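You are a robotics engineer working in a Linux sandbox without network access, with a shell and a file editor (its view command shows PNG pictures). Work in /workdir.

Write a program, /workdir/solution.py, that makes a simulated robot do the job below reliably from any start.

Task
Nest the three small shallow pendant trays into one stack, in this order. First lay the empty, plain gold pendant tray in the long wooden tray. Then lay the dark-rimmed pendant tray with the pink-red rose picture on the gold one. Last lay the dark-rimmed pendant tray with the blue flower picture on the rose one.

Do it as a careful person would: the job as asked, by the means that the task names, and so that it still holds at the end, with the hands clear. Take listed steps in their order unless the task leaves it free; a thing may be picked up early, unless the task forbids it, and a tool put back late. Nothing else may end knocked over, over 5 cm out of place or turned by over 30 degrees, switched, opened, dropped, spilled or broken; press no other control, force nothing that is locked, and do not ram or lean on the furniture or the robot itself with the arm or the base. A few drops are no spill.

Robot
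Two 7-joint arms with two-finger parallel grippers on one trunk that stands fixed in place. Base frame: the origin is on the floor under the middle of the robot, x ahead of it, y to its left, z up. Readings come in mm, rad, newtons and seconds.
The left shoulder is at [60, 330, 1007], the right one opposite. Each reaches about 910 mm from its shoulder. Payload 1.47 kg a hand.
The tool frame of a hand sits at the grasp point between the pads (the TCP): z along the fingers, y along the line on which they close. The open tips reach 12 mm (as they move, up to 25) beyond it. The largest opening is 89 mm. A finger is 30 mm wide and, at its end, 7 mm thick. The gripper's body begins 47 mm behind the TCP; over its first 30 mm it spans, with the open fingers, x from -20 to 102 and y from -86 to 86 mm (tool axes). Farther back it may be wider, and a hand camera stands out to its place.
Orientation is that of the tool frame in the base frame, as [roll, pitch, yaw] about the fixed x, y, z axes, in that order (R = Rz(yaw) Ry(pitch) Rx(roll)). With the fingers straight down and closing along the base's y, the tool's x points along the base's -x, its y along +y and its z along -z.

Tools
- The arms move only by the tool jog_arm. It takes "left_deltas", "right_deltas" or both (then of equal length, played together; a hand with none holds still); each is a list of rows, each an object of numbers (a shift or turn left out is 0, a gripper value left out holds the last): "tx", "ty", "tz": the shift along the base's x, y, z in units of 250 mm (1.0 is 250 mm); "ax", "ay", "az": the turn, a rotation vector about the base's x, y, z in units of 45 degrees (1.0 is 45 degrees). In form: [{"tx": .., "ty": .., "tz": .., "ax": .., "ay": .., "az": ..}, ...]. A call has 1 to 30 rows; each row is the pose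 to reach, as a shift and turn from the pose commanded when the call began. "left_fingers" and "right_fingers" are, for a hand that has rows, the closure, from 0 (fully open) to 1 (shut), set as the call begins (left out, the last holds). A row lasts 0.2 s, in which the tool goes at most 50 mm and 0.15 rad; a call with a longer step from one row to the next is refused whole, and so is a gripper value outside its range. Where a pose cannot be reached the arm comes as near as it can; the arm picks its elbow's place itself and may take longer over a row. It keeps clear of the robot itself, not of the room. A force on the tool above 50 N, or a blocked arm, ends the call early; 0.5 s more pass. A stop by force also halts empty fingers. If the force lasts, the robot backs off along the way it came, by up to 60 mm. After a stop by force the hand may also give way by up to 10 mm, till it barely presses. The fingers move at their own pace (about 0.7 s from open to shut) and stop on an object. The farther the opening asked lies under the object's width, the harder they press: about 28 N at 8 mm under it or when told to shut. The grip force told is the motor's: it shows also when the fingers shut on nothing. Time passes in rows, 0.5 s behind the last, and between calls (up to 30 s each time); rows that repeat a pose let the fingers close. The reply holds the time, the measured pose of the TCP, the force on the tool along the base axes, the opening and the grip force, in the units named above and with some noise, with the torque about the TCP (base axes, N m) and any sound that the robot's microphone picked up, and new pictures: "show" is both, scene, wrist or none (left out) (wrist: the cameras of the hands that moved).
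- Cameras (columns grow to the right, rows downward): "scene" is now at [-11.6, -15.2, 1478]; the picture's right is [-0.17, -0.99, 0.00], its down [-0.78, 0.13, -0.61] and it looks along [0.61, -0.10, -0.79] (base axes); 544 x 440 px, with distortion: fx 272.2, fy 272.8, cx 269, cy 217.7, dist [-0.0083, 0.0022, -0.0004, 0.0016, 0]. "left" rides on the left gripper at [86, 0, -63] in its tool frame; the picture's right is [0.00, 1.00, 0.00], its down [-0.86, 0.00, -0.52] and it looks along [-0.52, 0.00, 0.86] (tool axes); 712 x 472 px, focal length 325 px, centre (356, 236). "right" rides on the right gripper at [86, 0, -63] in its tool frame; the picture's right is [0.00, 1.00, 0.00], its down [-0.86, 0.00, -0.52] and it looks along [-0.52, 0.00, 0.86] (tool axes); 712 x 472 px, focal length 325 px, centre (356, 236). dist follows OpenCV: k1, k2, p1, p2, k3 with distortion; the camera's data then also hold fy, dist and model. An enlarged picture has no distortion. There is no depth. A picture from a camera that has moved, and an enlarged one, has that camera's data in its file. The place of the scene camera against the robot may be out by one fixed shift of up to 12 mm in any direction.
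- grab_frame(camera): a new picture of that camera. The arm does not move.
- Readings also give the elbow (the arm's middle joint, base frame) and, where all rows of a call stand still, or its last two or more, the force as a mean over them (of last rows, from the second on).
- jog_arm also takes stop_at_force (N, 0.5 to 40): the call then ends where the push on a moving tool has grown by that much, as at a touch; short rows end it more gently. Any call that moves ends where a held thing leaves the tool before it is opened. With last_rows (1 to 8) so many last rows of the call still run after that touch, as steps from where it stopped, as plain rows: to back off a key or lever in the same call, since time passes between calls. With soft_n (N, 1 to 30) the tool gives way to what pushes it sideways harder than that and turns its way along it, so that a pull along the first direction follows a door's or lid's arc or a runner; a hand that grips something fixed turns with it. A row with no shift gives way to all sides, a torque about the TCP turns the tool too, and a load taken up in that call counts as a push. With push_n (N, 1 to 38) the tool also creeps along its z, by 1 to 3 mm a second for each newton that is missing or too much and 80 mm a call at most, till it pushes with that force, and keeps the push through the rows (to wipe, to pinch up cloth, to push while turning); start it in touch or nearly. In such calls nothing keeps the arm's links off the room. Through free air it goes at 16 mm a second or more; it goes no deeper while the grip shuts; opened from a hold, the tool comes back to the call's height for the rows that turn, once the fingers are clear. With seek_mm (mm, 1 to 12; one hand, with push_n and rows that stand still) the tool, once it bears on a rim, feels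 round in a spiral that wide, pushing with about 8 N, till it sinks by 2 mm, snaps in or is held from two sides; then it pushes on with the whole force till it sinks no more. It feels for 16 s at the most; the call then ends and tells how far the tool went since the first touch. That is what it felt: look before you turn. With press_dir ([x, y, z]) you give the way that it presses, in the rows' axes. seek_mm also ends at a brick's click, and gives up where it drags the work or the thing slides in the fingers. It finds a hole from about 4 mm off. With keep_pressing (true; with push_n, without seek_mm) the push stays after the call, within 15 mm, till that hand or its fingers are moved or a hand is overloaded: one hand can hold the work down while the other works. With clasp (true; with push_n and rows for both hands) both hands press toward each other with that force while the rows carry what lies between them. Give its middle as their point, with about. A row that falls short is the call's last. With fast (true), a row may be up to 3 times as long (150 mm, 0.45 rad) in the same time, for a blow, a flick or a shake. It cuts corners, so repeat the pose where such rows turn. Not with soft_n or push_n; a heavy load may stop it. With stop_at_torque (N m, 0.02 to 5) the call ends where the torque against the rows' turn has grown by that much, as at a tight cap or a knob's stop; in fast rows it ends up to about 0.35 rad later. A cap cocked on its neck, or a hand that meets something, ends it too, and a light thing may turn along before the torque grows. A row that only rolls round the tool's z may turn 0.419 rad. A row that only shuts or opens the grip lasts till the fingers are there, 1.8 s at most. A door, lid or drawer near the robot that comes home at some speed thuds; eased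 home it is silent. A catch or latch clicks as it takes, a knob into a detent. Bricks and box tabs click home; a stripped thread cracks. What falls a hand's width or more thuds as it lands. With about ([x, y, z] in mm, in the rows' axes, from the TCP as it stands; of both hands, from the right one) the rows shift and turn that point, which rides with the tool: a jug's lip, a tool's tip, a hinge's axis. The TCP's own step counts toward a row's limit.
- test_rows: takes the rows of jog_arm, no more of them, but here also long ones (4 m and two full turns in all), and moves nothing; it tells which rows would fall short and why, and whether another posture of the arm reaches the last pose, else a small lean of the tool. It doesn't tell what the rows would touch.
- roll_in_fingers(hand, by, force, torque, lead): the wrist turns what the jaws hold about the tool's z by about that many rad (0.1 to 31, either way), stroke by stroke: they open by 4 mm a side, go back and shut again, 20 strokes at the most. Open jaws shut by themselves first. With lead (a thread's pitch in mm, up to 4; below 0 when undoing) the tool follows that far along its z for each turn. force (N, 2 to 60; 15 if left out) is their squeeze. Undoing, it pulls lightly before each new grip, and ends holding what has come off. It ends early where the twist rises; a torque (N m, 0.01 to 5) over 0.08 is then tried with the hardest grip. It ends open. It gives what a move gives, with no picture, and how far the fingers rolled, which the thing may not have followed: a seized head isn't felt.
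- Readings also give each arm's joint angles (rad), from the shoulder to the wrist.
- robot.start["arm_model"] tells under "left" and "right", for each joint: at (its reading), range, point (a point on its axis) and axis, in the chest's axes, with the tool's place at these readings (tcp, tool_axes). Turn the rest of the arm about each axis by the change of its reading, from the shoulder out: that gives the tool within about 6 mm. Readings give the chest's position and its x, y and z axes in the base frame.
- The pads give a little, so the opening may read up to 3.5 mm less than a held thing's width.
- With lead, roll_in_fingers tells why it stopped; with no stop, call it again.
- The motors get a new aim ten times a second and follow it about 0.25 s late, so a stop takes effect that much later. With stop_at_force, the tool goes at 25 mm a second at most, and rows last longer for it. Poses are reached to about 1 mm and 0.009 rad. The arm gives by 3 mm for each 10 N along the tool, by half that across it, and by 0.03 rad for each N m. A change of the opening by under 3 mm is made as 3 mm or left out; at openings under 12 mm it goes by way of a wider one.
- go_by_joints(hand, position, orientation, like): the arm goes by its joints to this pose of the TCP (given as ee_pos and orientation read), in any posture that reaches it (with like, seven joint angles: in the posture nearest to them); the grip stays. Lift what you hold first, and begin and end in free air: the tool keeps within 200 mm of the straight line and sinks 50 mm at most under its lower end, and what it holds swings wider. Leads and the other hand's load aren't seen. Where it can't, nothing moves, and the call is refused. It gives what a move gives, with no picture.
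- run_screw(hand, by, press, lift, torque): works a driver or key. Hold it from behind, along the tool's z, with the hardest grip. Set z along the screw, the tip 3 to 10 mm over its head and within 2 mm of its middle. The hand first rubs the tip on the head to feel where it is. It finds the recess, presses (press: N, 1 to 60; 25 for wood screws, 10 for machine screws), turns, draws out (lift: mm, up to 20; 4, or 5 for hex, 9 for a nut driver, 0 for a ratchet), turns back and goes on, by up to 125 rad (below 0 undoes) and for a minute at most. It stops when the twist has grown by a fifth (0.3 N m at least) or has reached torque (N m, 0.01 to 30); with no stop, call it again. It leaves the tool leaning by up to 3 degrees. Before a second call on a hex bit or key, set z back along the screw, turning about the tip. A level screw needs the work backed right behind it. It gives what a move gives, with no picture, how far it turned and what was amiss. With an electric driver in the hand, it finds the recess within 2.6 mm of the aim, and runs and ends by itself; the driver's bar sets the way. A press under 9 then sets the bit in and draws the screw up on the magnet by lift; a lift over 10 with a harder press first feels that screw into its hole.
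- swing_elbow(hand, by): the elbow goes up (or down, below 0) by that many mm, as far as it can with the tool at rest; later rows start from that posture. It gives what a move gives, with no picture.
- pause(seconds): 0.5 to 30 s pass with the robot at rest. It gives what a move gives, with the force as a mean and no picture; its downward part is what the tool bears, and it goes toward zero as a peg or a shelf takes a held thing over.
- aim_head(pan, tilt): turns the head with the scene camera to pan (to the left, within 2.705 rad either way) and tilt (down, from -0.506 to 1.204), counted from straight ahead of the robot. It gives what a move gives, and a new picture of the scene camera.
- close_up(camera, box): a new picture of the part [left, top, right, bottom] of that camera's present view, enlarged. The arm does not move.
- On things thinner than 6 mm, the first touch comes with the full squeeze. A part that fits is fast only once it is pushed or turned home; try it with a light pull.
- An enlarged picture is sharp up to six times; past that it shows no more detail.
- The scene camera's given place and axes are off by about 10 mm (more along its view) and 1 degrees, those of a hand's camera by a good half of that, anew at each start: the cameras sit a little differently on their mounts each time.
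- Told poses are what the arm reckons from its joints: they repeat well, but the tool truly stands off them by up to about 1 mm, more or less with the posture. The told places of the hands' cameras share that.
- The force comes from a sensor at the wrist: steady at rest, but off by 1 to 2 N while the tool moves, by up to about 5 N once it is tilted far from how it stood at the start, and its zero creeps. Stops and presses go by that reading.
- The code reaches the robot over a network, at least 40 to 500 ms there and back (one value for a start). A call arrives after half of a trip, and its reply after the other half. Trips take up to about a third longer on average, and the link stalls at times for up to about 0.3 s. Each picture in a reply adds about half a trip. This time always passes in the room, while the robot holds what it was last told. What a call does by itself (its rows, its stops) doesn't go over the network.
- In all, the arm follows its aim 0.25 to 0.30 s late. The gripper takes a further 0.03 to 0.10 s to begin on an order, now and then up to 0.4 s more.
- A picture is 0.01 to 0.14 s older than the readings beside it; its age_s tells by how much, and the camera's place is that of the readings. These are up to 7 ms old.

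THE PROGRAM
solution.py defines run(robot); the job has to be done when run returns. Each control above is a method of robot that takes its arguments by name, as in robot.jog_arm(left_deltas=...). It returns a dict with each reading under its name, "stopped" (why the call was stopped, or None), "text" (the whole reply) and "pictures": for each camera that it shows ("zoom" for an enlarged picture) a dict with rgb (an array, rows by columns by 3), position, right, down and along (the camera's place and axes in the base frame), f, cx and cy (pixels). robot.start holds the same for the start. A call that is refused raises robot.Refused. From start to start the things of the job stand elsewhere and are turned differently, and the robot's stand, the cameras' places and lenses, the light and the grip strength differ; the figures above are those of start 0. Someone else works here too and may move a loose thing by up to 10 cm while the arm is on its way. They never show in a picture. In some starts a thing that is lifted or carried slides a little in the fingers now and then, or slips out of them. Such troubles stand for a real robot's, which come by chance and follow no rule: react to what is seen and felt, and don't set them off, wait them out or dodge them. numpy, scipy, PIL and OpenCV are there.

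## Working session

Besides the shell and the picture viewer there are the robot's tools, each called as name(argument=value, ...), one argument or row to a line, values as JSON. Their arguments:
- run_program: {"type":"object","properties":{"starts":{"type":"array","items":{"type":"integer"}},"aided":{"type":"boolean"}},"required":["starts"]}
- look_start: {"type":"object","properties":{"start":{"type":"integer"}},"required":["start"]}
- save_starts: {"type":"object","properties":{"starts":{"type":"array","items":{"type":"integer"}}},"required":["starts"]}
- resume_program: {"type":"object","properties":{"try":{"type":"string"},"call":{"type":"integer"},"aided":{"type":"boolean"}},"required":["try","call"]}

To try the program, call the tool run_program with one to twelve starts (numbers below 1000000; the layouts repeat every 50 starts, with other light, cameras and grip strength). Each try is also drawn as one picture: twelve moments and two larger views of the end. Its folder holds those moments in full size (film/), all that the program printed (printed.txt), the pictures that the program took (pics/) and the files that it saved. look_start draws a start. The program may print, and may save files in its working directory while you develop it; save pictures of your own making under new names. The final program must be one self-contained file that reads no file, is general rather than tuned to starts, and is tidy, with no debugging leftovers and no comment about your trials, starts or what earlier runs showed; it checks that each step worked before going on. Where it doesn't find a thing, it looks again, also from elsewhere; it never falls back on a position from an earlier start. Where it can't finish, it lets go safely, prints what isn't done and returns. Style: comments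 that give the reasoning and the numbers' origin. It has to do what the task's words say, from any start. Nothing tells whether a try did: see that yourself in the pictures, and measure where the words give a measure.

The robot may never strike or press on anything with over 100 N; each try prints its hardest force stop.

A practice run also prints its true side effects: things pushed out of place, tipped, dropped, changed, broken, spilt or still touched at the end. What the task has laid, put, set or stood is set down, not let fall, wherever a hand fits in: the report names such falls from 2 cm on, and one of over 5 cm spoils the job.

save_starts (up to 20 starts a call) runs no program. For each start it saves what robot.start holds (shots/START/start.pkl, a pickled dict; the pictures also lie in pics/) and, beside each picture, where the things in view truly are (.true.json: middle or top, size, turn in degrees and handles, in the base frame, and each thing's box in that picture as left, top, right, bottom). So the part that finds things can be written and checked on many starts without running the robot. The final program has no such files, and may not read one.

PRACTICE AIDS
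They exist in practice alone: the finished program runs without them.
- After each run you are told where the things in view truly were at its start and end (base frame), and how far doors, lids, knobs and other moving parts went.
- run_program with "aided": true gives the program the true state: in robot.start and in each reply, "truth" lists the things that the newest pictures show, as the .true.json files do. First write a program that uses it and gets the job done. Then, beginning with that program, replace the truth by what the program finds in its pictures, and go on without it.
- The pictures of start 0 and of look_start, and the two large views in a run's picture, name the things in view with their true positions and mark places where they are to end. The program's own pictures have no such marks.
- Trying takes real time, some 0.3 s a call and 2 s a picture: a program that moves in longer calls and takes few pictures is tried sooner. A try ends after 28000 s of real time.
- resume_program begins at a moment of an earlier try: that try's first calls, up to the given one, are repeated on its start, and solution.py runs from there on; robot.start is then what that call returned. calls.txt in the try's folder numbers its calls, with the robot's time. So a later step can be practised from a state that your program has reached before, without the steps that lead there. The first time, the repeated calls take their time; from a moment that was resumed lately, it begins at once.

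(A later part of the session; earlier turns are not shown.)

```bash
    offsets = sight - rays * ((sight @ disc.axes[2]) / (rays @ disc.axes[2]))[:, None]
    radii = length(offsets)
    if kind != GOLD:
        return radii - PICTURE_RADIUS
    # The side wall that faces the camera may or may not look gold, so the edge may lie anywhere across it.
    side = np.maximum(THICK * (offsets @ sight) / radii / (sight @ disc.axes[2]), 0)
    return radii - np.clip(radii, RADIUS, RADIUS + side)


def fit_pendant(view, kind, guess):
    """The pendant near guess as a Disc, or None. The rim's known size gives its distance from the camera."""
    disc = Disc(guess)
    pixel = length(disc.centre - view.place) / view.focal[0]
    blur = np.clip(0.6 * pixel, 0.15, 0.45)
    for reach in (8, 5, 2.5, 2.5 if kind == GOLD else 0.8):
        edges, radii, use = rim_edges(view, disc, kind, reach, blur)
        rough = reach > 3
        if rough:
            use = on_one_oval(radii, use)
        if use.mean() < 0.3:
            return None
        # An oval fits two tilts; the slope as an extra misfit picks the flatter.
        fit = least_squares(lambda p: np.r_[rim_misfit(view, Disc(p[:3], p[3:]), kind, edges[use]), p[3:]],
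                            np.r_[disc.centre, disc.slope], loss="cauchy", f_scale=0.6 if rough else 0.15,
                            x_scale=[1, 1, 5, 0.1, 0.1], max_nfev=40)
        disc = Disc(fit.x[:3], fit.x[3:])
    round_share = np.mean(use & (np.abs(rim_misfit(view, disc, kind, edges)) < 0.15 + pixel / 2))
    face = likeness(view.colours(disc.rays(np.sqrt(np.arange(4, 140, 8.0))))[0], kind).mean()
    # Fingers may hide a third of the rim. Gold fills its whole face, a flower about half of it.
    if round_share < 0.55 or face < (0.8 if kind == GOLD else 0.12):
        return None
    # The eyelet is the place where a small ring is gold and its hole or its surroundings are not.
    centres, arcs = heading(ANGLES)[:, None] * EYELET_AT, heading(ANGLES[:, None] + np.arange(-100, 101, 10))
    ring, hole, beyond = (likeness(view.colours(disc.at(centres + radius * arcs))[0], GOLD).mean(1)
                          for radius in (EYELET_RADIUS, EYELET_RADIUS - 2, EYELET_RADIUS + 2))
    disc.eyelet, disc.view = ANGLES[np.argmax(ring - np.minimum(hole, beyond))], view
    return disc


def overhang(disc, layers):
    """How far a pendant under this one lies off its middle; 0 if no rim shows beside the stack."""
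    lower = disc.centre - [0, 0, THICK]
    sight = (disc.view.place - lower)[:2] / (disc.view.place - lower)[2]
    shifts = grid((-24, -24), (24, 24), 0.5).reshape(-1, 1, 2)
    rim, beyond = (shifts + radius * heading(ANGLES[::2]) for radius in (RADIUS - 0.5, RADIUS + 1.5))
    heights = np.linspace(THICK, -THICK * layers, 5)
    shows = np.min([length(rim + height * sight) for height in heights], 0) > RADIUS + 0.5
    on_rim, off_rim = (likeness(disc.view.colours(lower + point(at, 0))[0], GOLD) for at in (rim, beyond))
    # An arc has to be a third of the circle at least, so that eyelets alone stay under a half.
    score = ((on_rim - off_rim) * shows).sum(1) / np.maximum(shows.sum(1), shows.shape[1] / 3)
    return length(shifts[score.argmax(), 0]) if score.max() > 0.5 else 0.0


def find_tray(views, low, high):
    """Where an outline of the tray's size best parts brown from not brown; None if it does nowhere."""
    plan = Plan(views, low, high, (TABLE + WALL_TOP) / 2, 4.0)
    brown = brownness(plan.rgb)
    best, tray = 0.08, None    # half of what the tray scores
    for yaw in range(0, 180, 5):
        (inside, share), (around, _) = (plan.band_mean(brown, Tray((0, 0), yaw).outside, *band, 170)
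                                        for band in ((-24, 0), (0, 20)))
        score = (inside - around) * np.minimum(share / 0.8, 1)
        cell = np.unravel_index(score.argmax(), score.shape)
        if score[cell] > best:
            best, tray = score[cell], Tray(plan.xy[cell], yaw)
    return tray


def refine_tray(view, tray):
    """The same in narrow bands along the outline that this camera sees, good to a mm or two."""
    spots, normals = [], []
    for normal in ((1, 0), (-1, 0), (0, 1), (0, -1)):
        along = np.abs(normal[::-1])
        half = TRAY_HALF @ along - 4
        spots.append(TRAY_HALF * normal + np.arange(-half, half, 3.0)[:, None] * along)
        normals.append(np.broadcast_to(normal, spots[-1].shape))
    spots, normals = np.vstack(spots), np.vstack(normals)

    def browner_outside(pose, band):
        axes = Tray(pose[:2], pose[2]).axes
        xy, out = pose[:2] + spots @ axes, normals @ axes
        # The outline is the foot of a wall that faces the camera, and the top of one that faces away.
        z = np.where(((view.place[:2] - xy) * out).sum(1) > 0, TABLE, WALL_TOP)
        across = np.linspace(-band, band, 12)
        rgb, seen = view.colours(point(xy[:, None] + across[:, None] * out[:, None], z[:, None]))
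        return np.mean(brownness(rgb) @ np.sign(across) * seen.all(1))

    pose = np.r_[tray.middle, tray.yaw]
    for band in (10, 4):
        simplex = pose + band * np.r_[np.zeros((1, 3)), np.diag([0.5, 0.5, 0.25])]
        pose = minimize(browner_outside, pose, args=(band,), method="Nelder-Mead",
                        options={"initial_simplex": simplex, "xatol": 0.1, "fatol": 1e-3}).x
    return Tray(pose[:2], pose[2])


def find_front_edge(plan):
    """The table's near edge as (x at y = 0, slope): the line where dark, yellow wood turns into the pale top."""
    yellow, _, light = tints(plan.rgb)
    x, y = plan.xy[..., 0], plan.xy[..., 1]
    band, lines = int(16 / plan.step), []    # the table's front face looks about twice that wide
    for slope in np.arange(-0.12, 0.121, 0.005):
        row = np.round((x - slope * y - x.min()) / plan.step).astype(int)
        use = plan.seen & (row >= 0) & (np.abs(y) < 450)
        paleness = np.bincount(row[use], (light - 2 * yellow)[use]) / np.maximum(np.bincount(row[use]), 1)
        rise = np.convolve(paleness[:len(paleness) // 2], [1] * band + [-1] * band, "valid")
        lines.append((rise.max(), x.min() + (rise.argmax() + band) * plan.step, slope))
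    return max(lines)[1:]


class Camera:
    """A camera of the robot. For a hand's camera, mount holds how it sits off its told place and axes."""

    def __init__(self, robot, name, arm=None):
        self.robot, self.name, self.arm = robot, name, arm
        self.mount = np.zeros(6)    # shift and rotation vector, in the tool's axes
        self.calibrated = False

    def corrected(self, picture):
        view = View(picture)
        if self.arm:
            view.place += self.arm.rotation.apply(self.mount[:3])
            view.axes = Rotation.from_rotvec(self.arm.rotation.apply(self.mount[3:])).apply(view.axes)
        return view

    def grab(self):
        return self.corrected(self.robot.grab_frame(camera=self.name)["pictures"][self.name])

    def enlarge(self, view, points):
        return self.corrected(self.robot.close_up(camera=self.name, box=view.box(points))["pictures"]["zoom"])

    def measure(self, view, kind, guess):
        """The pendant at guess, fitted in an enlarged picture; None if something else lies there."""
        disc = fit_pendant(self.enlarge(view, Disc(guess).rays([30.0])), kind, guess)
        # The round charms on the table are a fifth wider, so they would seem a sixth nearer than they are.
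        if disc and abs(length(disc.centre - view.place) / length(guess - view.place) - 1) < 0.11:
            return disc
        return None

    def search(self, view, kind, near, radius, top=TRAY_FLOOR):
        """The pendant within radius of near, or None; of look-alikes the nearer are tried first."""
        blobs = find_blobs(Plan([view], near - radius - 30, near + radius + 30, top, 1.5), kind)
        for _, xy in sorted(blobs, key=lambda blob: length(blob[1] - near) / 300 - blob[0]):
            disc = self.measure(view, kind, point(xy, top))
            if disc:
                return disc
        return None

    def calibrate(self, sightings, top):
        """Fit the mount so that sightings (tool rotation, disc) of one pendant agree; tell whether they do."""
        told = [(rotation, disc.view.place - rotation.apply(self.mount[:3]),
                 Rotation.from_rotvec(-self.mount[3:]).apply(rotation.inv().apply(disc.centre - disc.view.place)))
                for rotation, disc in sightings]

        def misfit(p):
            places = [place + rotation.apply(p[:3] + Rotation.from_rotvec(p[3:6]).apply(ray))
                      for rotation, place, ray in told]
            # A sighting is good to 0.5 mm, the mount's place to about 8 mm and its axes to 0.01 rad.
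            return np.r_[(places - point(p[6:], top)).ravel(), p[:3] * 0.5 / 8, p[3:6] * 0.5 / 0.01]

        fit = least_squares(misfit, np.r_[self.mount, sightings[0][1].xy], x_scale=[1] * 3 + [0.01] * 3 + [1] * 2)
        agree = np.abs(fit.fun).max() < 2.5
        if agree:
            self.mount = fit.x[:6]
        return agree


# ---------------------------------------------------------------- arms

class Arm:
    """An arm, moved by the place of its tip, its twist and its lean.

    The twist is the hand's turn about the vertical, 0 with the hand camera toward the shoulder. Counted that
    way it follows the last joint, so paths that stay within TWISTS never meet that joint's stops.
    The lean is a level vector: the way the wrist leans from over the tip, as long as the angle.
    """

    def __init__(self, robot, side):
        self.robot, self.side, self.reply = robot, side, robot.start
        self.sign = 1 if side == "left" else -1
        self.shoulder = np.array(robot.start["chest position"]) + robot.start["arm_model"][side]["point"][0]
        self.camera = Camera(robot, side, self)
        self.parked = False

    def reading(self, name):
        return self.reply[f"{self.side}_{name}"]

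    @property
    def rotation(self):
        return Rotation.from_euler("xyz", self.reading("orientation"))

    @property
    def tip(self):
        return self.reading("ee_pos") + self.rotation.apply([0, 0, TIP])

    @property
    def lean(self):
        back = self.rotation.apply([0, 0, -1])
        return heading(direction(back)) * np.degrees(np.arctan2(length(back[:2]), back[2]))

    @property
    def twist(self):
        turn = (self.attitude(self.tip, 0, self.lean).inv() * self.rotation).as_rotvec(degrees=True)
        return -turn[2] % 360

    def distance(self, xy):
        return length(xy[..., :2] - self.shoulder[:2])

    def camera_side(self, xy, twist):
        """The direction from the tip to the hand camera; the jaws close square to it."""
        return direction(xy[..., :2] - self.shoulder[:2]) + 180 + twist

    def attitude(self, tip, twist, lean):
        return (Rotation.from_rotvec([-lean[1], lean[0], 0], degrees=True)
                * Rotation.from_euler("z", self.camera_side(tip, twist) - 180, degrees=True) * FINGERS_DOWN)

    def within_reach(self, xy, z):
        """The nearest place to xy at height z that the upright hand reaches."""
        radius = np.sqrt(REACH ** 2 - (z + WRIST - self.shoulder[2]) ** 2)
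        return point(self.shoulder[:2] + (xy - self.shoulder[:2]) * min(1, radius / self.distance(xy)), z)

    def jog(self, rows, gap=None, **options):
        if gap is not None:
            options[f"{self.side}_fingers"] = 1 - gap / FULL_GAP
        self.reply = self.robot.jog_arm(**{f"{self.side}_deltas": rows}, **options)
        self.parked = False
        return self.reply["stopped"]

    def go(self, tip, twist=None, lean=None, step=45.0, **options):
        """Go straight to a pose in rows of step mm and 7 degrees at most; tell why it stopped early, if so."""
        start = np.r_[self.tip, self.twist, self.lean]
        end = np.r_[tip, start[3] if twist is None else twist, UPRIGHT if lean is None else lean]
        turn = abs(end[3] - start[3]) + length(end[4:] - start[4:]) + np.degrees(length(end[:2] - start[:2]) / 450)
        count = int(max(length(end[:3] - start[:3]) / step, turn / 7)) + 1
        path = np.linspace(start, end, count + 1)[1:]
        for part in np.array_split(path, -(-count // 30)):
            rows = []
            for pose in part:
                attitude = self.attitude(pose[:3], pose[3], pose[4:])
                shift = pose[:3] - attitude.apply([0, 0, TIP]) - self.reading("ee_pos")
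                turn = (attitude * self.rotation.inv()).as_rotvec(degrees=True)
                rows.append(dict(zip(("tx", "ty", "tz", "ax", "ay", "az"), np.r_[shift / 250, turn / 45].tolist())))
            stopped = self.jog(rows, **options)
            if stopped:
                return stopped
        return None

    def move(self, tip, twist=None, lean=None, **options):
        """Go through free air, and make sure of arriving."""
        stopped = self.go(tip, twist, lean, **options)
        if stopped or length(self.tip - tip) > 6:
            raise Mishap(stopped or "the hand fell short")

    def touch_down(self, tip, lean=None):
        """Lower the tip onto what it should meet at tip; tell how much higher it met something, or None."""
        # Briskly to 6 mm over it, then at 1.5 mm a row, so that the late stop overshoots by 2 mm only.
        for height, step, force in ((6, 5.0, 3.0), (-8, 1.5, 1.5)):
            if self.go(tip + [0, 0, height], lean=lean, step=step, stop_at_force=force):
                return self.tip[2] - tip[2]
        return None

    def set_gap(self, gap):
        self.jog([{"tz": 0.0}], gap)

    def rise(self, z):
        """Straight up to z if the hand is lower, keeping its lean."""
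        if self.tip[2] < z - 2:
            self.go(point(self.tip, z), lean=self.lean, step=15.0)

    def look_from(self, xy, z, twist=None):
        """A picture from over xy, or from as near as the arm gets."""
        self.rise(HOVER)
        self.move(self.within_reach(xy, z), twist, gap=FULL_GAP if z > HOVER else OPEN_GAP)
        return self.camera.grab()

    def home(self):
        """To the parking place, in the posture with the elbow up and the arm in one upright plane."""
        tip = PARK * [1, self.sign, 1]
        attitude = self.attitude(tip, 40, UPRIGHT)
        bearing = np.radians(direction(tip - self.shoulder))
        posture = [-self.sign * bearing, -0.1, 0, 2.0, 0, 1.25, self.sign * np.radians(40 - 180)]
        try:
            self.reply = self.robot.go_by_joints(
                hand=self.side, position=(tip - attitude.apply([0, 0, TIP])).tolist(),
                orientation=attitude.as_euler("xyz").tolist(), like=[float(angle) for angle in posture])
        except self.robot.Refused:
            self.go(tip, 40)
        self.parked = True

    def park(self):
        if not self.parked:
            self.rise(HOVER)
            self.go(self.within_reach(self.tip[:2], max(self.tip[2], LOOK)), gap=FULL_GAP)
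            self.go(PARK * [1, self.sign, 1], 40)
            self.home()


# ---------------------------------------------------------------- the job

class Job:
    def __init__(self, robot):
        self.robot = robot
        self.arms = [Arm(robot, "left"), Arm(robot, "right")]
        self.scene = Camera(robot, "scene")
        self.last_seen = {}         # kind -> place
        self.obstacles = []         # other pendants near the one in question
        self.tray = self.edge = None
        self.tray_known = False     # measured by a hand camera, with no mishap since
        self.level = 0              # how many pendants lie as they should
        self.set_down = set()       # those that a hand has let go of at their goal
        self.holding = None         # (arm, where its pendant lay) while one is in the fingers

    # ---- finding things

    def survey(self, tilt=0.75):
        """Find all with the scene camera. Its places can be 35 mm out, so they only tell the hands where to look."""
        for arm in self.arms:
            arm.park()
        view = View(self.robot.aim_head(pan=0.0, tilt=tilt)["pictures"]["scene"])
        low, high = np.array([400.0, -700.0]), np.array([980.0, 700.0])    # all that the arms can get at
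        tiles = [self.scene.enlarge(view, point(grid((low[0], y - 270), (high[0], y + 270), 20), TABLE))
                 for y in (0, 470, -470)]
        plan = Plan(tiles, low, high, TABLE + THICK, 2.0)
        self.edge = find_front_edge(plan)
        self.tray, self.tray_known = find_tray(tiles, low, high), False
        for kind in ORDER:
            blobs = [xy for _, xy in find_blobs(plan, kind)]
            proven = (xy for xy in blobs if self.scene.measure(view, kind, point(xy, TABLE + THICK)))
            self.last_seen[kind] = next(proven, blobs[0] if blobs else None)

    def survey_tray(self):
        for tilt in (0.75, 0.9, 0.6):
            self.survey(tilt)
            if self.tray:
                return
        raise Unfinished("the wooden tray is not to be seen")

    def measure_tray(self, arm):
        for _ in range(3):
            near, twist = self.tray.middle, arm.twist
            view = arm.look_from(near + 50 * heading(arm.camera_side(near, twist)), SURVEY)
            tray = find_tray([view], near - 280, near + 280)
            if tray is None:
                self.survey_tray()
                continue
            self.tray = refine_tray(view, tray)
            if length(self.tray.middle - near) < 45:    # else part of it may have been out of view
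                self.tray_known = True
                return
        raise Mishap("the hand camera does not find the wooden tray")

    def places_to_look(self, kind):
        yield self.last_seen[kind]
        self.survey_tray()
        yield self.last_seen[kind]
        for y in (450, 150, -150, -450):    # then the whole front of the table, a hand's view at a time
            yield np.array([self.edge[0] + 130, y])

    def locate(self, kind):
        """Find a pendant with the calibrated camera of the hand that is to deal with it."""
        for xy in self.places_to_look(kind):
            height = LOOK
            for _ in range(0 if xy is None else 6):
                arm = self.take_arm(xy)
                view = arm.look_from(xy, height, None if height == LOOK else 60)
                disc = arm.camera.search(view, kind, xy, 170)
                if disc is None and height == SURVEY:
                    break
                if disc is None:
                    height = SURVEY
                    continue
                settled = height == LOOK and length(disc.xy - xy) < 40 and self.arm_for(disc.xy) is arm
                xy = self.last_seen[kind] = disc.xy
                height = LOOK
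                if settled and (arm.camera.calibrated or self.calibrate(arm, kind, disc)):
                    plan = Plan([view], xy - 200, xy + 200, TRAY_FLOOR, 2.0)
                    self.obstacles = [at for other in ORDER if other != kind for score, at in find_blobs(plan, other)
                                      if score > 0.4 and length(at - xy) > RADIUS]
                    return arm, arm.camera.measure(view, kind, disc.centre) or disc
        raise Unfinished(f"the {kind} pendant is not to be found")

    def calibrate(self, arm, kind, disc):
        """A hand camera sits up to 15 mm off its told place; one pendant seen from three poses tells how."""
        sightings = [(arm.rotation, disc)]
        for height, twist in ((LOOK, 105), (HOVER, 65), (LOOK, 25)):
            seen = arm.camera.search(arm.look_from(disc.xy, height, twist), kind, disc.xy, 30)
            if seen:
                sightings.append((arm.rotation, seen))
        if len(sightings) >= 3 and arm.camera.calibrate(sightings, self.tray.floor(disc.xy) + THICK):
            arm.camera.calibrated = True
        return False

    # ---- choosing hands and places

    def goal(self):
        """Where the pendant whose turn it is has to go."""
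        if self.level:
            return self.last_seen[ORDER[self.level - 1]]
        # On the tray's middle line, with room for the hand at either end; for both arms if it can be.
        spots = self.tray.middle + np.arange(-70, 71, 5)[:, None] * self.tray.axes[0]
        distances = np.array([arm.distance(spots) for arm in self.arms])
        cost = (100 * np.maximum(distances.min(0) - REACH + 10, 0) + 200 * (distances.max(0) > REACH - 5)
                + np.maximum(distances.min(0) - REACH + 40, 0) + np.maximum(distances.max(0) - REACH + 40, 0) / 2
                + length(spots - self.tray.middle) / 20 + 10 * np.maximum(-self.off_edge(spots), 0))
        return spots[cost.argmin()]

    def arm_for(self, xy):
        """One that reaches both the place and the goal, else the nearer."""
        goal = self.goal()
        return min(self.arms, key=lambda arm: (max(arm.distance(xy), arm.distance(goal)) > REACH,
                                               arm.distance(xy) + 60 * arm.parked * (arm.distance(xy) < REACH)))

    def take_arm(self, xy):
        """The arm for this place, with the other out of its way."""
        arm = self.arm_for(xy)
        for other in self.arms:
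            if other is not arm:
                other.park()
        return arm

    def off_edge(self, xy):
        """The distance behind the table's front edge, less what the scene camera may be out by."""
        return xy[..., 0] - self.edge[0] - self.edge[1] * xy[..., 1] - 30

    def room(self, xy):
        """The distance to the nearest wall or other pendant."""
        return np.min([self.tray.off_wall(xy)] + [length(xy - at) - RADIUS for at in self.obstacles], 0)

    def crowding(self, xy):
        """By how much a place lacks room for the open fingers at any twist (36 mm) and some to spare."""
        return np.maximum(45 - np.minimum(self.room(xy), self.off_edge(xy) + RADIUS), 0)

    def free_spot(self, arms, near):
        spots = grid((400, -600), (800, 600), 5).reshape(-1, 2)
        spots = spots[np.max([arm.distance(spots) for arm in arms], 0) < REACH - 10]
        for at in self.last_seen.values():
            if at is not None and length(at - near) > RADIUS:
                spots = spots[length(spots - at) > 70]
        return spots[np.argmin(20 * self.crowding(spots) + length(spots - near))]

    def plan_grip(self, arm, disc, raised):
        """The (tip, twist) of the best grip, or None if the fingers fit nowhere."""
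        sweep = grid((-FINGER_HALF, RADIUS), (FINGER_HALF, OPEN_GAP / 2 + FINGER_THICK), 3).reshape(-1, 2)
        sweep = np.r_[sweep, -sweep]
        grips = []
        for twist in TWISTS:
            side = arm.camera_side(disc.xy, twist)
            axes = heading(np.array([side, side + 90]))
            # The eyelet has to stay out of the jaws; a leaning pendant is taken across its slope.
            awry = skew(side, disc.eyelet if disc.tilt < 15 else direction(disc.slope))
            for shift in (0, -3, 3, -6, 6):
                tip = disc.xy + shift * axes[0]
                room = 10 if raised else self.room(tip + sweep @ axes).min()
                if awry <= 40 and room >= 2 and arm.distance(tip) <= REACH + 5:
                    grips.append((max(awry, 15) + 6 * max(8 - room, 0) + 2 * abs(shift) + outwardness(twist), twist, tip))
        return min(grips, key=lambda grip: grip[0])[:0:-1] if grips else None

    # ---- handling

    def pick_up(self, arm, kind, disc, tip, twist, raised):
        arm.move(arm.within_reach(tip, LOOK), twist)
        seen = arm.camera.search(arm.look_from(tip, HOVER, twist), kind, disc.xy, 15, disc.top)
        if seen is None or length(seen.xy - disc.xy) > 4:
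            raise Mishap(f"the {kind} pendant has moved")
        tip = tip + seen.xy - disc.xy
        floor = self.tray.floor(tip)
        if raised:    # the pads end 1.7 over the fingertips, so at this height they miss the pendant below
            arm.move(point(tip, floor + raised * THICK - 0.5), step=3.0, stop_at_force=3.0)
        else:         # and they get a hold on 3 mm only with the fingertips on the ground
            early = arm.touch_down(point(tip, floor - OPEN_TIPS))
            if early is None or abs(early) > 2:
                raise Mishap("the fingers did not come down beside the pendant")
        arm.set_gap(GRIP_GAP)
        self.holding = arm, tip
        self.set_down -= set(ORDER[self.level:])
        self.carry(arm, kind, tip, step=8.0)

    def carry(self, arm, kind, xy, twist=None, step=25.0):
        stopped = arm.go(point(xy, CARRY), twist, step=step)
        self.last_seen[kind] = arm.tip[:2]
        if arm.reading("finger_gap") < HOLD_GAP:
            self.holding = None
            raise Mishap(f"the {kind} pendant is not in the fingers")
        if stopped or length(arm.tip[:2] - xy) > 6:
            raise Mishap(stopped or "the hand fell short")

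    def put_down(self, arm, kind, xy, ground, twist=None):
        """Lower the held pendant until it touches, and let go."""
        self.carry(arm, kind, xy, twist)
        early = arm.touch_down(point(xy, ground))
        if arm.reading("finger_gap") < HOLD_GAP:
            self.holding = None
            raise Mishap(f"the {kind} pendant is not in the fingers")
        if early is None or early > 7:    # a wall stands 10 over the tray's floor
            raise Mishap(f"there is no ground for the {kind} pendant")
        self.let_go(arm)

    def let_go(self, arm):
        arm.set_gap(OPEN_GAP)
        self.holding = None
        arm.rise(HOVER)

    def put_back(self):
        """After a mishap: set a pendant that is still held down where it came from."""
        if self.holding:
            arm, xy = self.holding
            arm.rise(CARRY)
            arm.go(point(xy, CARRY), step=25.0)
            self.last_seen[ORDER[self.level]] = arm.tip[:2]
            arm.touch_down(point(arm.tip, self.tray.floor(xy)))
            self.let_go(arm)

    def slide(self, arm, kind, disc):
        """Draw a pendant to where it can be gripped, with an edge of the shut, leaning fingers in its dish."""
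        goals = disc.xy + grid((-200, -200), (200, 200), 8).reshape(-1, 2)
        goals = goals[length(goals - disc.xy) > 20]
        paths = disc.xy + (goals - disc.xy)[:, None] * np.linspace(0.1, 1, 25)[:, None]
        goals = goals[self.room(paths).min(1) >= min(self.room(disc.xy), RADIUS + 5) - 0.5]
        if not len(goals):
            raise Unfinished(f"the {kind} pendant is hemmed in")
        cost = 3 * np.maximum(arm.distance(goals) - REACH + 30, 0) + 6 * self.crowding(goals) + length(goals - disc.xy) / 2
        goal = goals[cost.argmin()]
        way = direction(goal - disc.xy)
        # The hand leans the way it goes if it can, with its camera on the raised side; leaning toward the
        # shoulder is also what lets it reach a far pendant.
        for angle, turn in sorted(((angle, turn) for angle in range(25, 46, 5) for turn in range(-80, 81, 10)),
                                  key=lambda choice: 3 * choice[0] + abs(choice[1])):
            toward, (cos, sin) = heading(way + turn), heading(angle)
            ends = np.array([disc.xy + 4 * heading(way), goal + 11 * heading(way)]) - FINGER_HALF * cos * toward
            twists = (way + turn + 180 - arm.camera_side(ends, 0)) % 360
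            if arm.distance(ends + WRIST * sin * toward).max() < REACH - 20 and np.abs(twists - 180).max() <= 160:
                break
        else:
            raise Unfinished(f"the {kind} pendant is out of reach")
        lean, start = angle * toward, point(ends[0], disc.top + FINGER_HALF * sin - 1)
        arm.move(arm.within_reach(disc.xy, LOOK), twists[0], gap=FULL_GAP)
        arm.move(start + [0, 0, 45], twists[0], lean)
        seen = arm.camera.search(arm.camera.grab(), kind, disc.xy, 15, disc.top)
        if seen is None or length(seen.xy - disc.xy) > 8:
            raise Mishap(f"the {kind} pendant has moved")
        start[:2] += seen.xy - disc.xy
        arm.move(start + [0, 0, 25], lean=lean, gap=0.0)
        early = arm.touch_down(start, lean)
        if early is None or early > 6:
            raise Mishap("the finger did not come down in the pendant")
        self.set_down -= set(ORDER[self.level:])
        self.last_seen[kind] = goal
        arm.go(point(ends[1], arm.tip[2]), twists[1], lean, step=6.0, push_n=2.0)
        arm.rise(arm.tip[2] + 40)

    def lay(self, arm, kind):
        """Carry the held pendant to its goal and set it down there."""
        goal, ground = self.goal(), TRAY_FLOOR + self.level * THICK
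        # Along the tray if it can be: that leaves most room for the fingers, and all eyelets out of their way.
        sides = arm.camera_side(goal, TWISTS)
        overreach = np.maximum(arm.distance(goal - SIGHT_OFFSET * heading(sides)) - REACH - 5, 0)
        twist = TWISTS[np.argmin(np.maximum(skew(sides, self.tray.yaw), 10) + outwardness(TWISTS)
                                 + np.abs(TWISTS - arm.twist) / 6 + 20 * overreach)]
        if self.level:
            goal = self.sight(arm, kind, goal, twist)
        self.put_down(arm, kind, goal, ground, twist)
        self.set_down.add(kind)

    def sight(self, arm, kind, goal, twist):
        """Where the tip has to go to nest the held pendant. Seen in one picture, the two share all errors."""
        below = ORDER[self.level - 1]
        for _ in range(3):
            stand = goal - SIGHT_OFFSET * heading(arm.camera_side(goal, twist))
            self.carry(arm, kind, stand, twist)
            view = arm.camera.grab()
            target = arm.camera.search(view, below, goal, 110, TRAY_FLOOR + self.level * THICK)
            if target is None or arm.distance(target.xy) > REACH + 5:
                break
            moved, goal = length(target.xy - goal) > 8, target.xy
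            self.last_seen[below] = goal
            if moved:
                continue
            if not self.is_nested(target, self.level - 1):
                break
            held = arm.camera.measure(view, kind, arm.tip + [0, 0, THICK])
            return goal - (held.xy - arm.tip[:2] if held else 0)
        spot = self.free_spot([arm], self.holding[1])
        self.put_down(arm, kind, spot, self.tray.floor(spot))
        self.level -= 1
        raise Mishap(f"the {below} pendant does not lie as it was laid")

    # ---- the rounds

    def is_nested(self, disc, level):
        """Flat, at the height of its level within half a pendant or so, and with none sticking out under it."""
        return (disc.tilt < FLAT and abs(disc.top - TRAY_FLOOR - (level + 1) * THICK) < 2
                and (level == 0 or overhang(disc, level) <= NESTED))

    def is_laid(self, arm, kind, disc):
        close = arm.camera.search(arm.look_from(disc.xy, HOVER), kind, disc.xy, 15, disc.top)
        if close is None:
            raise Mishap(f"the {kind} pendant has moved")
        self.last_seen[kind] = close.xy
        if not self.is_nested(close, self.level) or (self.level and overhang(disc, self.level) > NESTED):
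            return False
        self.measure_tray(arm)
        return self.tray.outside(close.xy) < -WALL - OPEN_GAP / 2 - FINGER_THICK

    def round(self):
        kind = ORDER[self.level]
        arm, disc = self.locate(kind)
        if kind in self.set_down and self.is_laid(arm, kind, disc):
            self.level += 1
            return
        if not self.tray_known:
            self.measure_tray(arm)
            return
        # Flat on top of the stack, it is taken without those below.
        on_stack = self.level and disc.tilt < FLAT and length(disc.xy - self.goal()) < RADIUS
        raised = self.level if on_stack else 0
        grip = self.plan_grip(arm, disc, raised)
        if grip is None:
            self.slide(arm, kind, disc)
            return
        self.pick_up(arm, kind, disc, *grip, raised)
        if disc.tilt < FLAT and arm.distance(self.goal()) <= REACH:
            self.lay(arm, kind)
        else:    # for the other hand, or to be gripped anew once it lies flat
            spot = self.free_spot([arm] if disc.tilt >= FLAT else self.arms, disc.xy)
            self.put_down(arm, kind, spot, self.tray.floor(spot))

    def do(self):
        for arm in self.arms:
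            arm.home()
        self.survey_tray()
        for _ in range(ROUNDS):
            try:
                self.round()
            except (Mishap, self.robot.Refused) as mishap:
                print(f"Looking again: {mishap}")
                self.put_back()
                self.tray_known = False
            if self.level == len(ORDER):
                return
        raise Unfinished("too many steps went wrong")


def outwardness(twist):
    """A cost for turning the hand's bulky camera side outward, where the tall things stand."""
    return 25 * np.maximum(-heading(twist)[..., 0], 0)


def run(robot):
    job = Job(robot)
    try:
        job.do()
        print("The three pendant trays are nested in the wooden tray.")
    except Unfinished as reason:
        print(f"Not finished, as {reason}. Still to be laid: {', '.join(ORDER[job.level:])}.")
    finally:
        job.put_back()
        for arm in job.arms:
            arm.park()
E
cat > dev/harness.py <<'E'


# ======================= development harness (not part of the final file)
import pickle, functools, traceback, time
_F = open('debug.txt', 'w'); _LOG = []
def dbg(*a): print(*a, file=_F, flush=True)
def _s(x):
    if isinstance(x, Arm): return x.side
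    if isinstance(x, Disc): return 'Disc(%s tilt %.1f eye %s)' % (x.centre.round(1), x.tilt, x.eyelet)
    if isinstance(x, Tray): return 'Tray(%s %.1f)' % (x.middle.round(1), x.yaw)
    if isinstance(x, View): return 'view'
    if isinstance(x, Rotation): return 'R'
    if isinstance(x, np.ndarray): return str(x.round(1)) if x.size < 9 else 'arr'
    if isinstance(x, (tuple, list)): return '(' + ', '.join(_s(v) for v in x) + ')'
    if isinstance(x, (float, np.floating)): return '%.1f' % x
    return str(x)
class _Proxy:
    def __init__(s, r): s._r = r; s.start = r.start; s.Refused = r.Refused; s.n = 0; s.truth = {}
    def __getattr__(s, name):
        def call(**k):
            try: r = getattr(s._r, name)(**k)
            except s._r.Refused as e: dbg('   REFUSED', name, str(e)[:300]); raise
            s.n += 1
            for t in r.get('truth') or []: s.truth[t['name']] = t
            if r.get('pictures'): _LOG.append((s.n, name, k.get('camera'), {n: {a: (cv2.imencode('.png', b)[1] if a == 'rgb' else b) for a, b in p.items()} for n, p in r['pictures'].items()}, r.get('truth')))
            if name in ('jog_arm', 'go_by_joints'):
                side = k.get('hand') or ('left' if 'left_deltas' in k else 'right')
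                R = Rotation.from_euler('xyz', r[side + '_orientation']); tip = r[side + '_ee_pos'] + R.apply([0, 0, TIP])
                dbg('      #%d' % s.n, side[0], 't%.0f' % r['time_s'], len(k.get(side + '_deltas', [])), tip.round(1), 'F', r[side + '_force'], 'gap', r[side + '_finger_gap'], 'q', np.round(r[side + '_joint angles'], 1).tolist(), (r['stopped'] or '')[:80], *[l[:110] for l in r['text'].split('\n') if 'reach' in l or 'sound' in l or 'heard' in l])
            return r
        return call
def _trace(cls, name, extra=None, enter=False):
    f = getattr(cls, name) if cls else globals()[name]
    @functools.wraps(f)
    def g(*a, **k):
        args = _s(a[1:] if cls else a)
        if enter: dbg('>>', name, args)
        try: r = f(*a, **k)
        except Exception as e: dbg('!!', name, repr(e)); raise
        if not enter or r is not None or extra: dbg('  ' if enter else '    ', name, '' if enter else args, '->', _s(r), extra(a[0]) if extra else '')
        return r
    setattr(cls, name, g) if cls else globals().__setitem__(name, g)
def _truth(job):
    out = []
    for n, t in job.robot.truth.items():
        if 'pendant' in n and 'centre' in t and 'yaw' in t: out.append('%s %s z%d t%d e%d' % (n[:4], (np.array(t['centre'][:2]) - 4 * heading(t['yaw'] + 90)).round(1), t['foot_top_z'][1], t['tilt'], (t['yaw'] + 90) % 360))
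        if n == 'work tray': out.append('tray %s %s' % (t['top'], t['yaw']))
    return ' TRUE ' + '; '.join(out) if out else ''
_trace(Job, 'survey', lambda j: _s([j.tray, j.edge, *j.last_seen.values()]) + _truth(j), True)
_trace(Job, 'measure_tray', lambda j: _s(j.tray) + _truth(j), True)
_trace(Job, 'locate', lambda j: 'obst ' + _s(j.obstacles) + _truth(j), True)
for _n in ('pick_up', 'slide', 'lay', 'sight', 'put_down', 'is_laid', 'calibrate'): _trace(Job, _n, None, True)
for _n in ('plan_grip', 'is_nested', 'free_spot'): _trace(Job, _n)
_trace(Camera, 'measure', lambda c: '#%d' % c.robot.n); _trace(Camera, 'calibrate', lambda c: '%s %s' % (c.mount[:3].round(1), np.degrees(c.mount[3:]).round(2)))
_trace(Arm, 'touch_down'); _trace(None, 'overhang')
_run = run
def run(robot):
    t0 = time.process_time()
    try: _run(_Proxy(robot))
    except Exception: dbg(traceback.format_exc()); raise
    finally: dbg('cpu', round(time.process_time() - t0, 1)); pickle.dump(_LOG, open('log.pkl', 'wb'))
E
cat > mk.sh <<'E'
#!/bin/sh
# mk.sh [extra hook file]: dev build
cat dev/sol.py dev/harness.py $1 > solution.py
E
chmod +x mk.sh; ./mk.sh; python3 -c "
import pickle; s=pickle.load(open('shots/0/start.pkl','rb')); print(s.keys()); print(s['arm_model']['left']['point'], s['chest position'])
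import sys; sys.path.insert(0,'dev'); import sol, numpy as np
class R: start=s
for side in ('left','right'):
    a=sol.Arm(R,side); print(a.shoulder,a.tip,a.twist,a.lean)
    for tw,l in ((40,(0,0)),(200,(20,-10)),(330,(-30,5))):
        at=a.attitude(a.tip,tw,np.array(l)); p=a.tip; a.reply=dict(a.reply); a.reply[side+'_orientation']=at.as_euler('xyz'); a.reply[side+'_ee_pos']=p-at.apply([0,0,25]); print(a.twist,a.lean,sol.direction(at.apply([1,0,0])),a.camera_side(p,tw)%360)
"
```

```text
dict_keys(['stopped', 'text', 'time_s', 'left_ee_pos', 'left_orientation', 'left_force', 'left_moment', 'left_finger_gap', 'left_grip_force', 'left_joint angles', 'left_elbow', 'right_ee_pos', 'right_orientation', 'right_force', 'right_moment', 'right_finger_gap', 'right_grip_force', 'right_joint angles', 'right_elbow', 'chest position', 'chest axes', 'head pan, tilt', 'pictures', 'arm_model'])
[[60.0, 330.0, 0.0], [60.0, 330.0, 0.0], [44.9, 430.3, 274.9], [92.4, 410.2, 284.8], [395.3, 241.5, 229.4], [395.3, 241.5, 229.4], [459.0, 200.0, 132.4]] [-0.0, -0.0, 1007.0]
[  60.  330. 1007.] [459.10000878 199.98518366 964.40000439] 18.078012955890536 [-2.01244697e-05  3.39565434e-02]
39.99999999999999 [-2.62350231e-15  6.50779879e-15] -158.0440564064821 201.9559435935179
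199.99999999999997 [ 20. -10.] 3.8740635352084936 1.9559435935178726
329.99999999999994 [-30.   5.] 127.7668685937386 131.95594359351787
[  60. -330. 1007.] [ 348.64997651 -607.41473669  982.20005439] 43.77172556767421 [0.11464548 0.03377402]
40.0 [-4.72715873e-16 -7.00076775e-15] 176.13705605996603 176.13705605996603
199.99999999999997 [ 20. -10.] -23.64361190074577 336.137056059966
330.0 [-30.   5.] 102.98698284817308 106.13705605996603
```

run_program(
  starts=[0,8],
  aided=true,
)

```text
start 0: the program ran to its end; ended at 618 s after 577 calls; force stops 0; side effects: none; picture: runs/010_start0/film.png
truly, at the start (base frame, mm): empty pendant tray middle [608.0, -322.0, 761.0], turned 146.0 degrees; work tray top [633.0, 7.0, 764.0], turned 138.0 degrees; rose pendant middle [774.0, 250.0, 761.0], turned -66.0 degrees; bluebell pendant middle [711.0, -235.0, 761.0], turned -145.0 degrees; wooden work tray middle [633.0, 7.0, 767.0], turned 138.0 degrees
truly, at the end (base frame, mm): empty pendant tray middle [638.0, 16.0, 765.0], turned -131.0 degrees; work tray top [638.0, 13.0, 764.0], turned 141.0 degrees; rose pendant middle [640.0, 19.0, 768.0], turned -86.0 degrees; bluebell pendant middle [684.0, -32.0, 765.0], turned -133.0 degrees; kraft price tag middle [802.0, 710.0, 760.0], turned -90.0 degrees
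truly, parts that move: punch drawer slides from 0 (shut) to 135 (open) mm: 0 at the start, 0 to 0 on the way, 0 at the end; punch lever turns from -18 (shut) to 8 (open) degrees: -18 at the start, -18 to -18 on the way, -18 at the end; punch ram slides from -18 (shut) to 8 (open) mm: -17.6 at the start, -17.6 to -17.6 on the way, -17.6 at the end
Looking again: the gold pendant is not in the fingers
Looking again: the blue flower pendant is not in the fingers
Looking again: the blue flower pendant is not in the fingers
Not finished, as too many steps went wrong. Still to be laid: blue flower.

start 8: the program ran to its end; ended at 147 s after 149 calls; force stops 0; side effects: none; picture: runs/010_start8/film.png
truly, at the start (base frame, mm): empty pendant tray middle [652.0, -338.0, 761.0], turned -49.0 degrees; work tray top [600.0, -29.0, 764.0], turned -4.0 degrees; rose pendant middle [560.0, 308.0, 761.0], turned 109.0 degrees; bluebell pendant middle [569.0, -232.0, 761.0], turned 104.0 degrees; wooden work tray middle [600.0, -29.0, 767.0], turned -4.0 degrees; ochre-inked charm middle [811.0, 47.0, 764.0], turned -52.0 degrees
truly, at the end (base frame, mm): empty pendant tray middle [593.0, -28.0, 765.0], turned 87.0 degrees; work tray top [600.0, -29.0, 764.0], turned -4.0 degrees; rose pendant middle [593.0, -28.0, 768.0], turned 78.0 degrees; bluebell pendant middle [600.0, -30.0, 771.0], turned -123.0 degrees; kraft price tag middle [752.0, 710.0, 760.0], turned -90.0 degrees; kraft price tag middle [755.0, 795.0, 760.0], turned -90.0 degrees; heat tool switch middle [830.0, -555.0, 814.0], slid to 0.0 (shut 0.0, open 10.0); plywood round middle [810.0, 590.0, 761.0], turned -50.0 degrees
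truly, parts that move: heat tool switch slides from 0 (shut) to 10 (open) mm: 0 at the start, 0 to 0 on the way, 0 at the end; punch drawer slides from 0 (shut) to 135 (open) mm: 0 at the start, 0 to 0 on the way, 0 at the end; punch lever turns from -18 (shut) to 8 (open) degrees: -18 at the start, -18 to -18 on the way, -18 at the end; punch ram slides from -18 (shut) to 8 (open) mm: -17.6 at the start, -17.6 to -17.6 on the way, -17.6 at the end
The three pendant trays are nested in the wooden tray.
```

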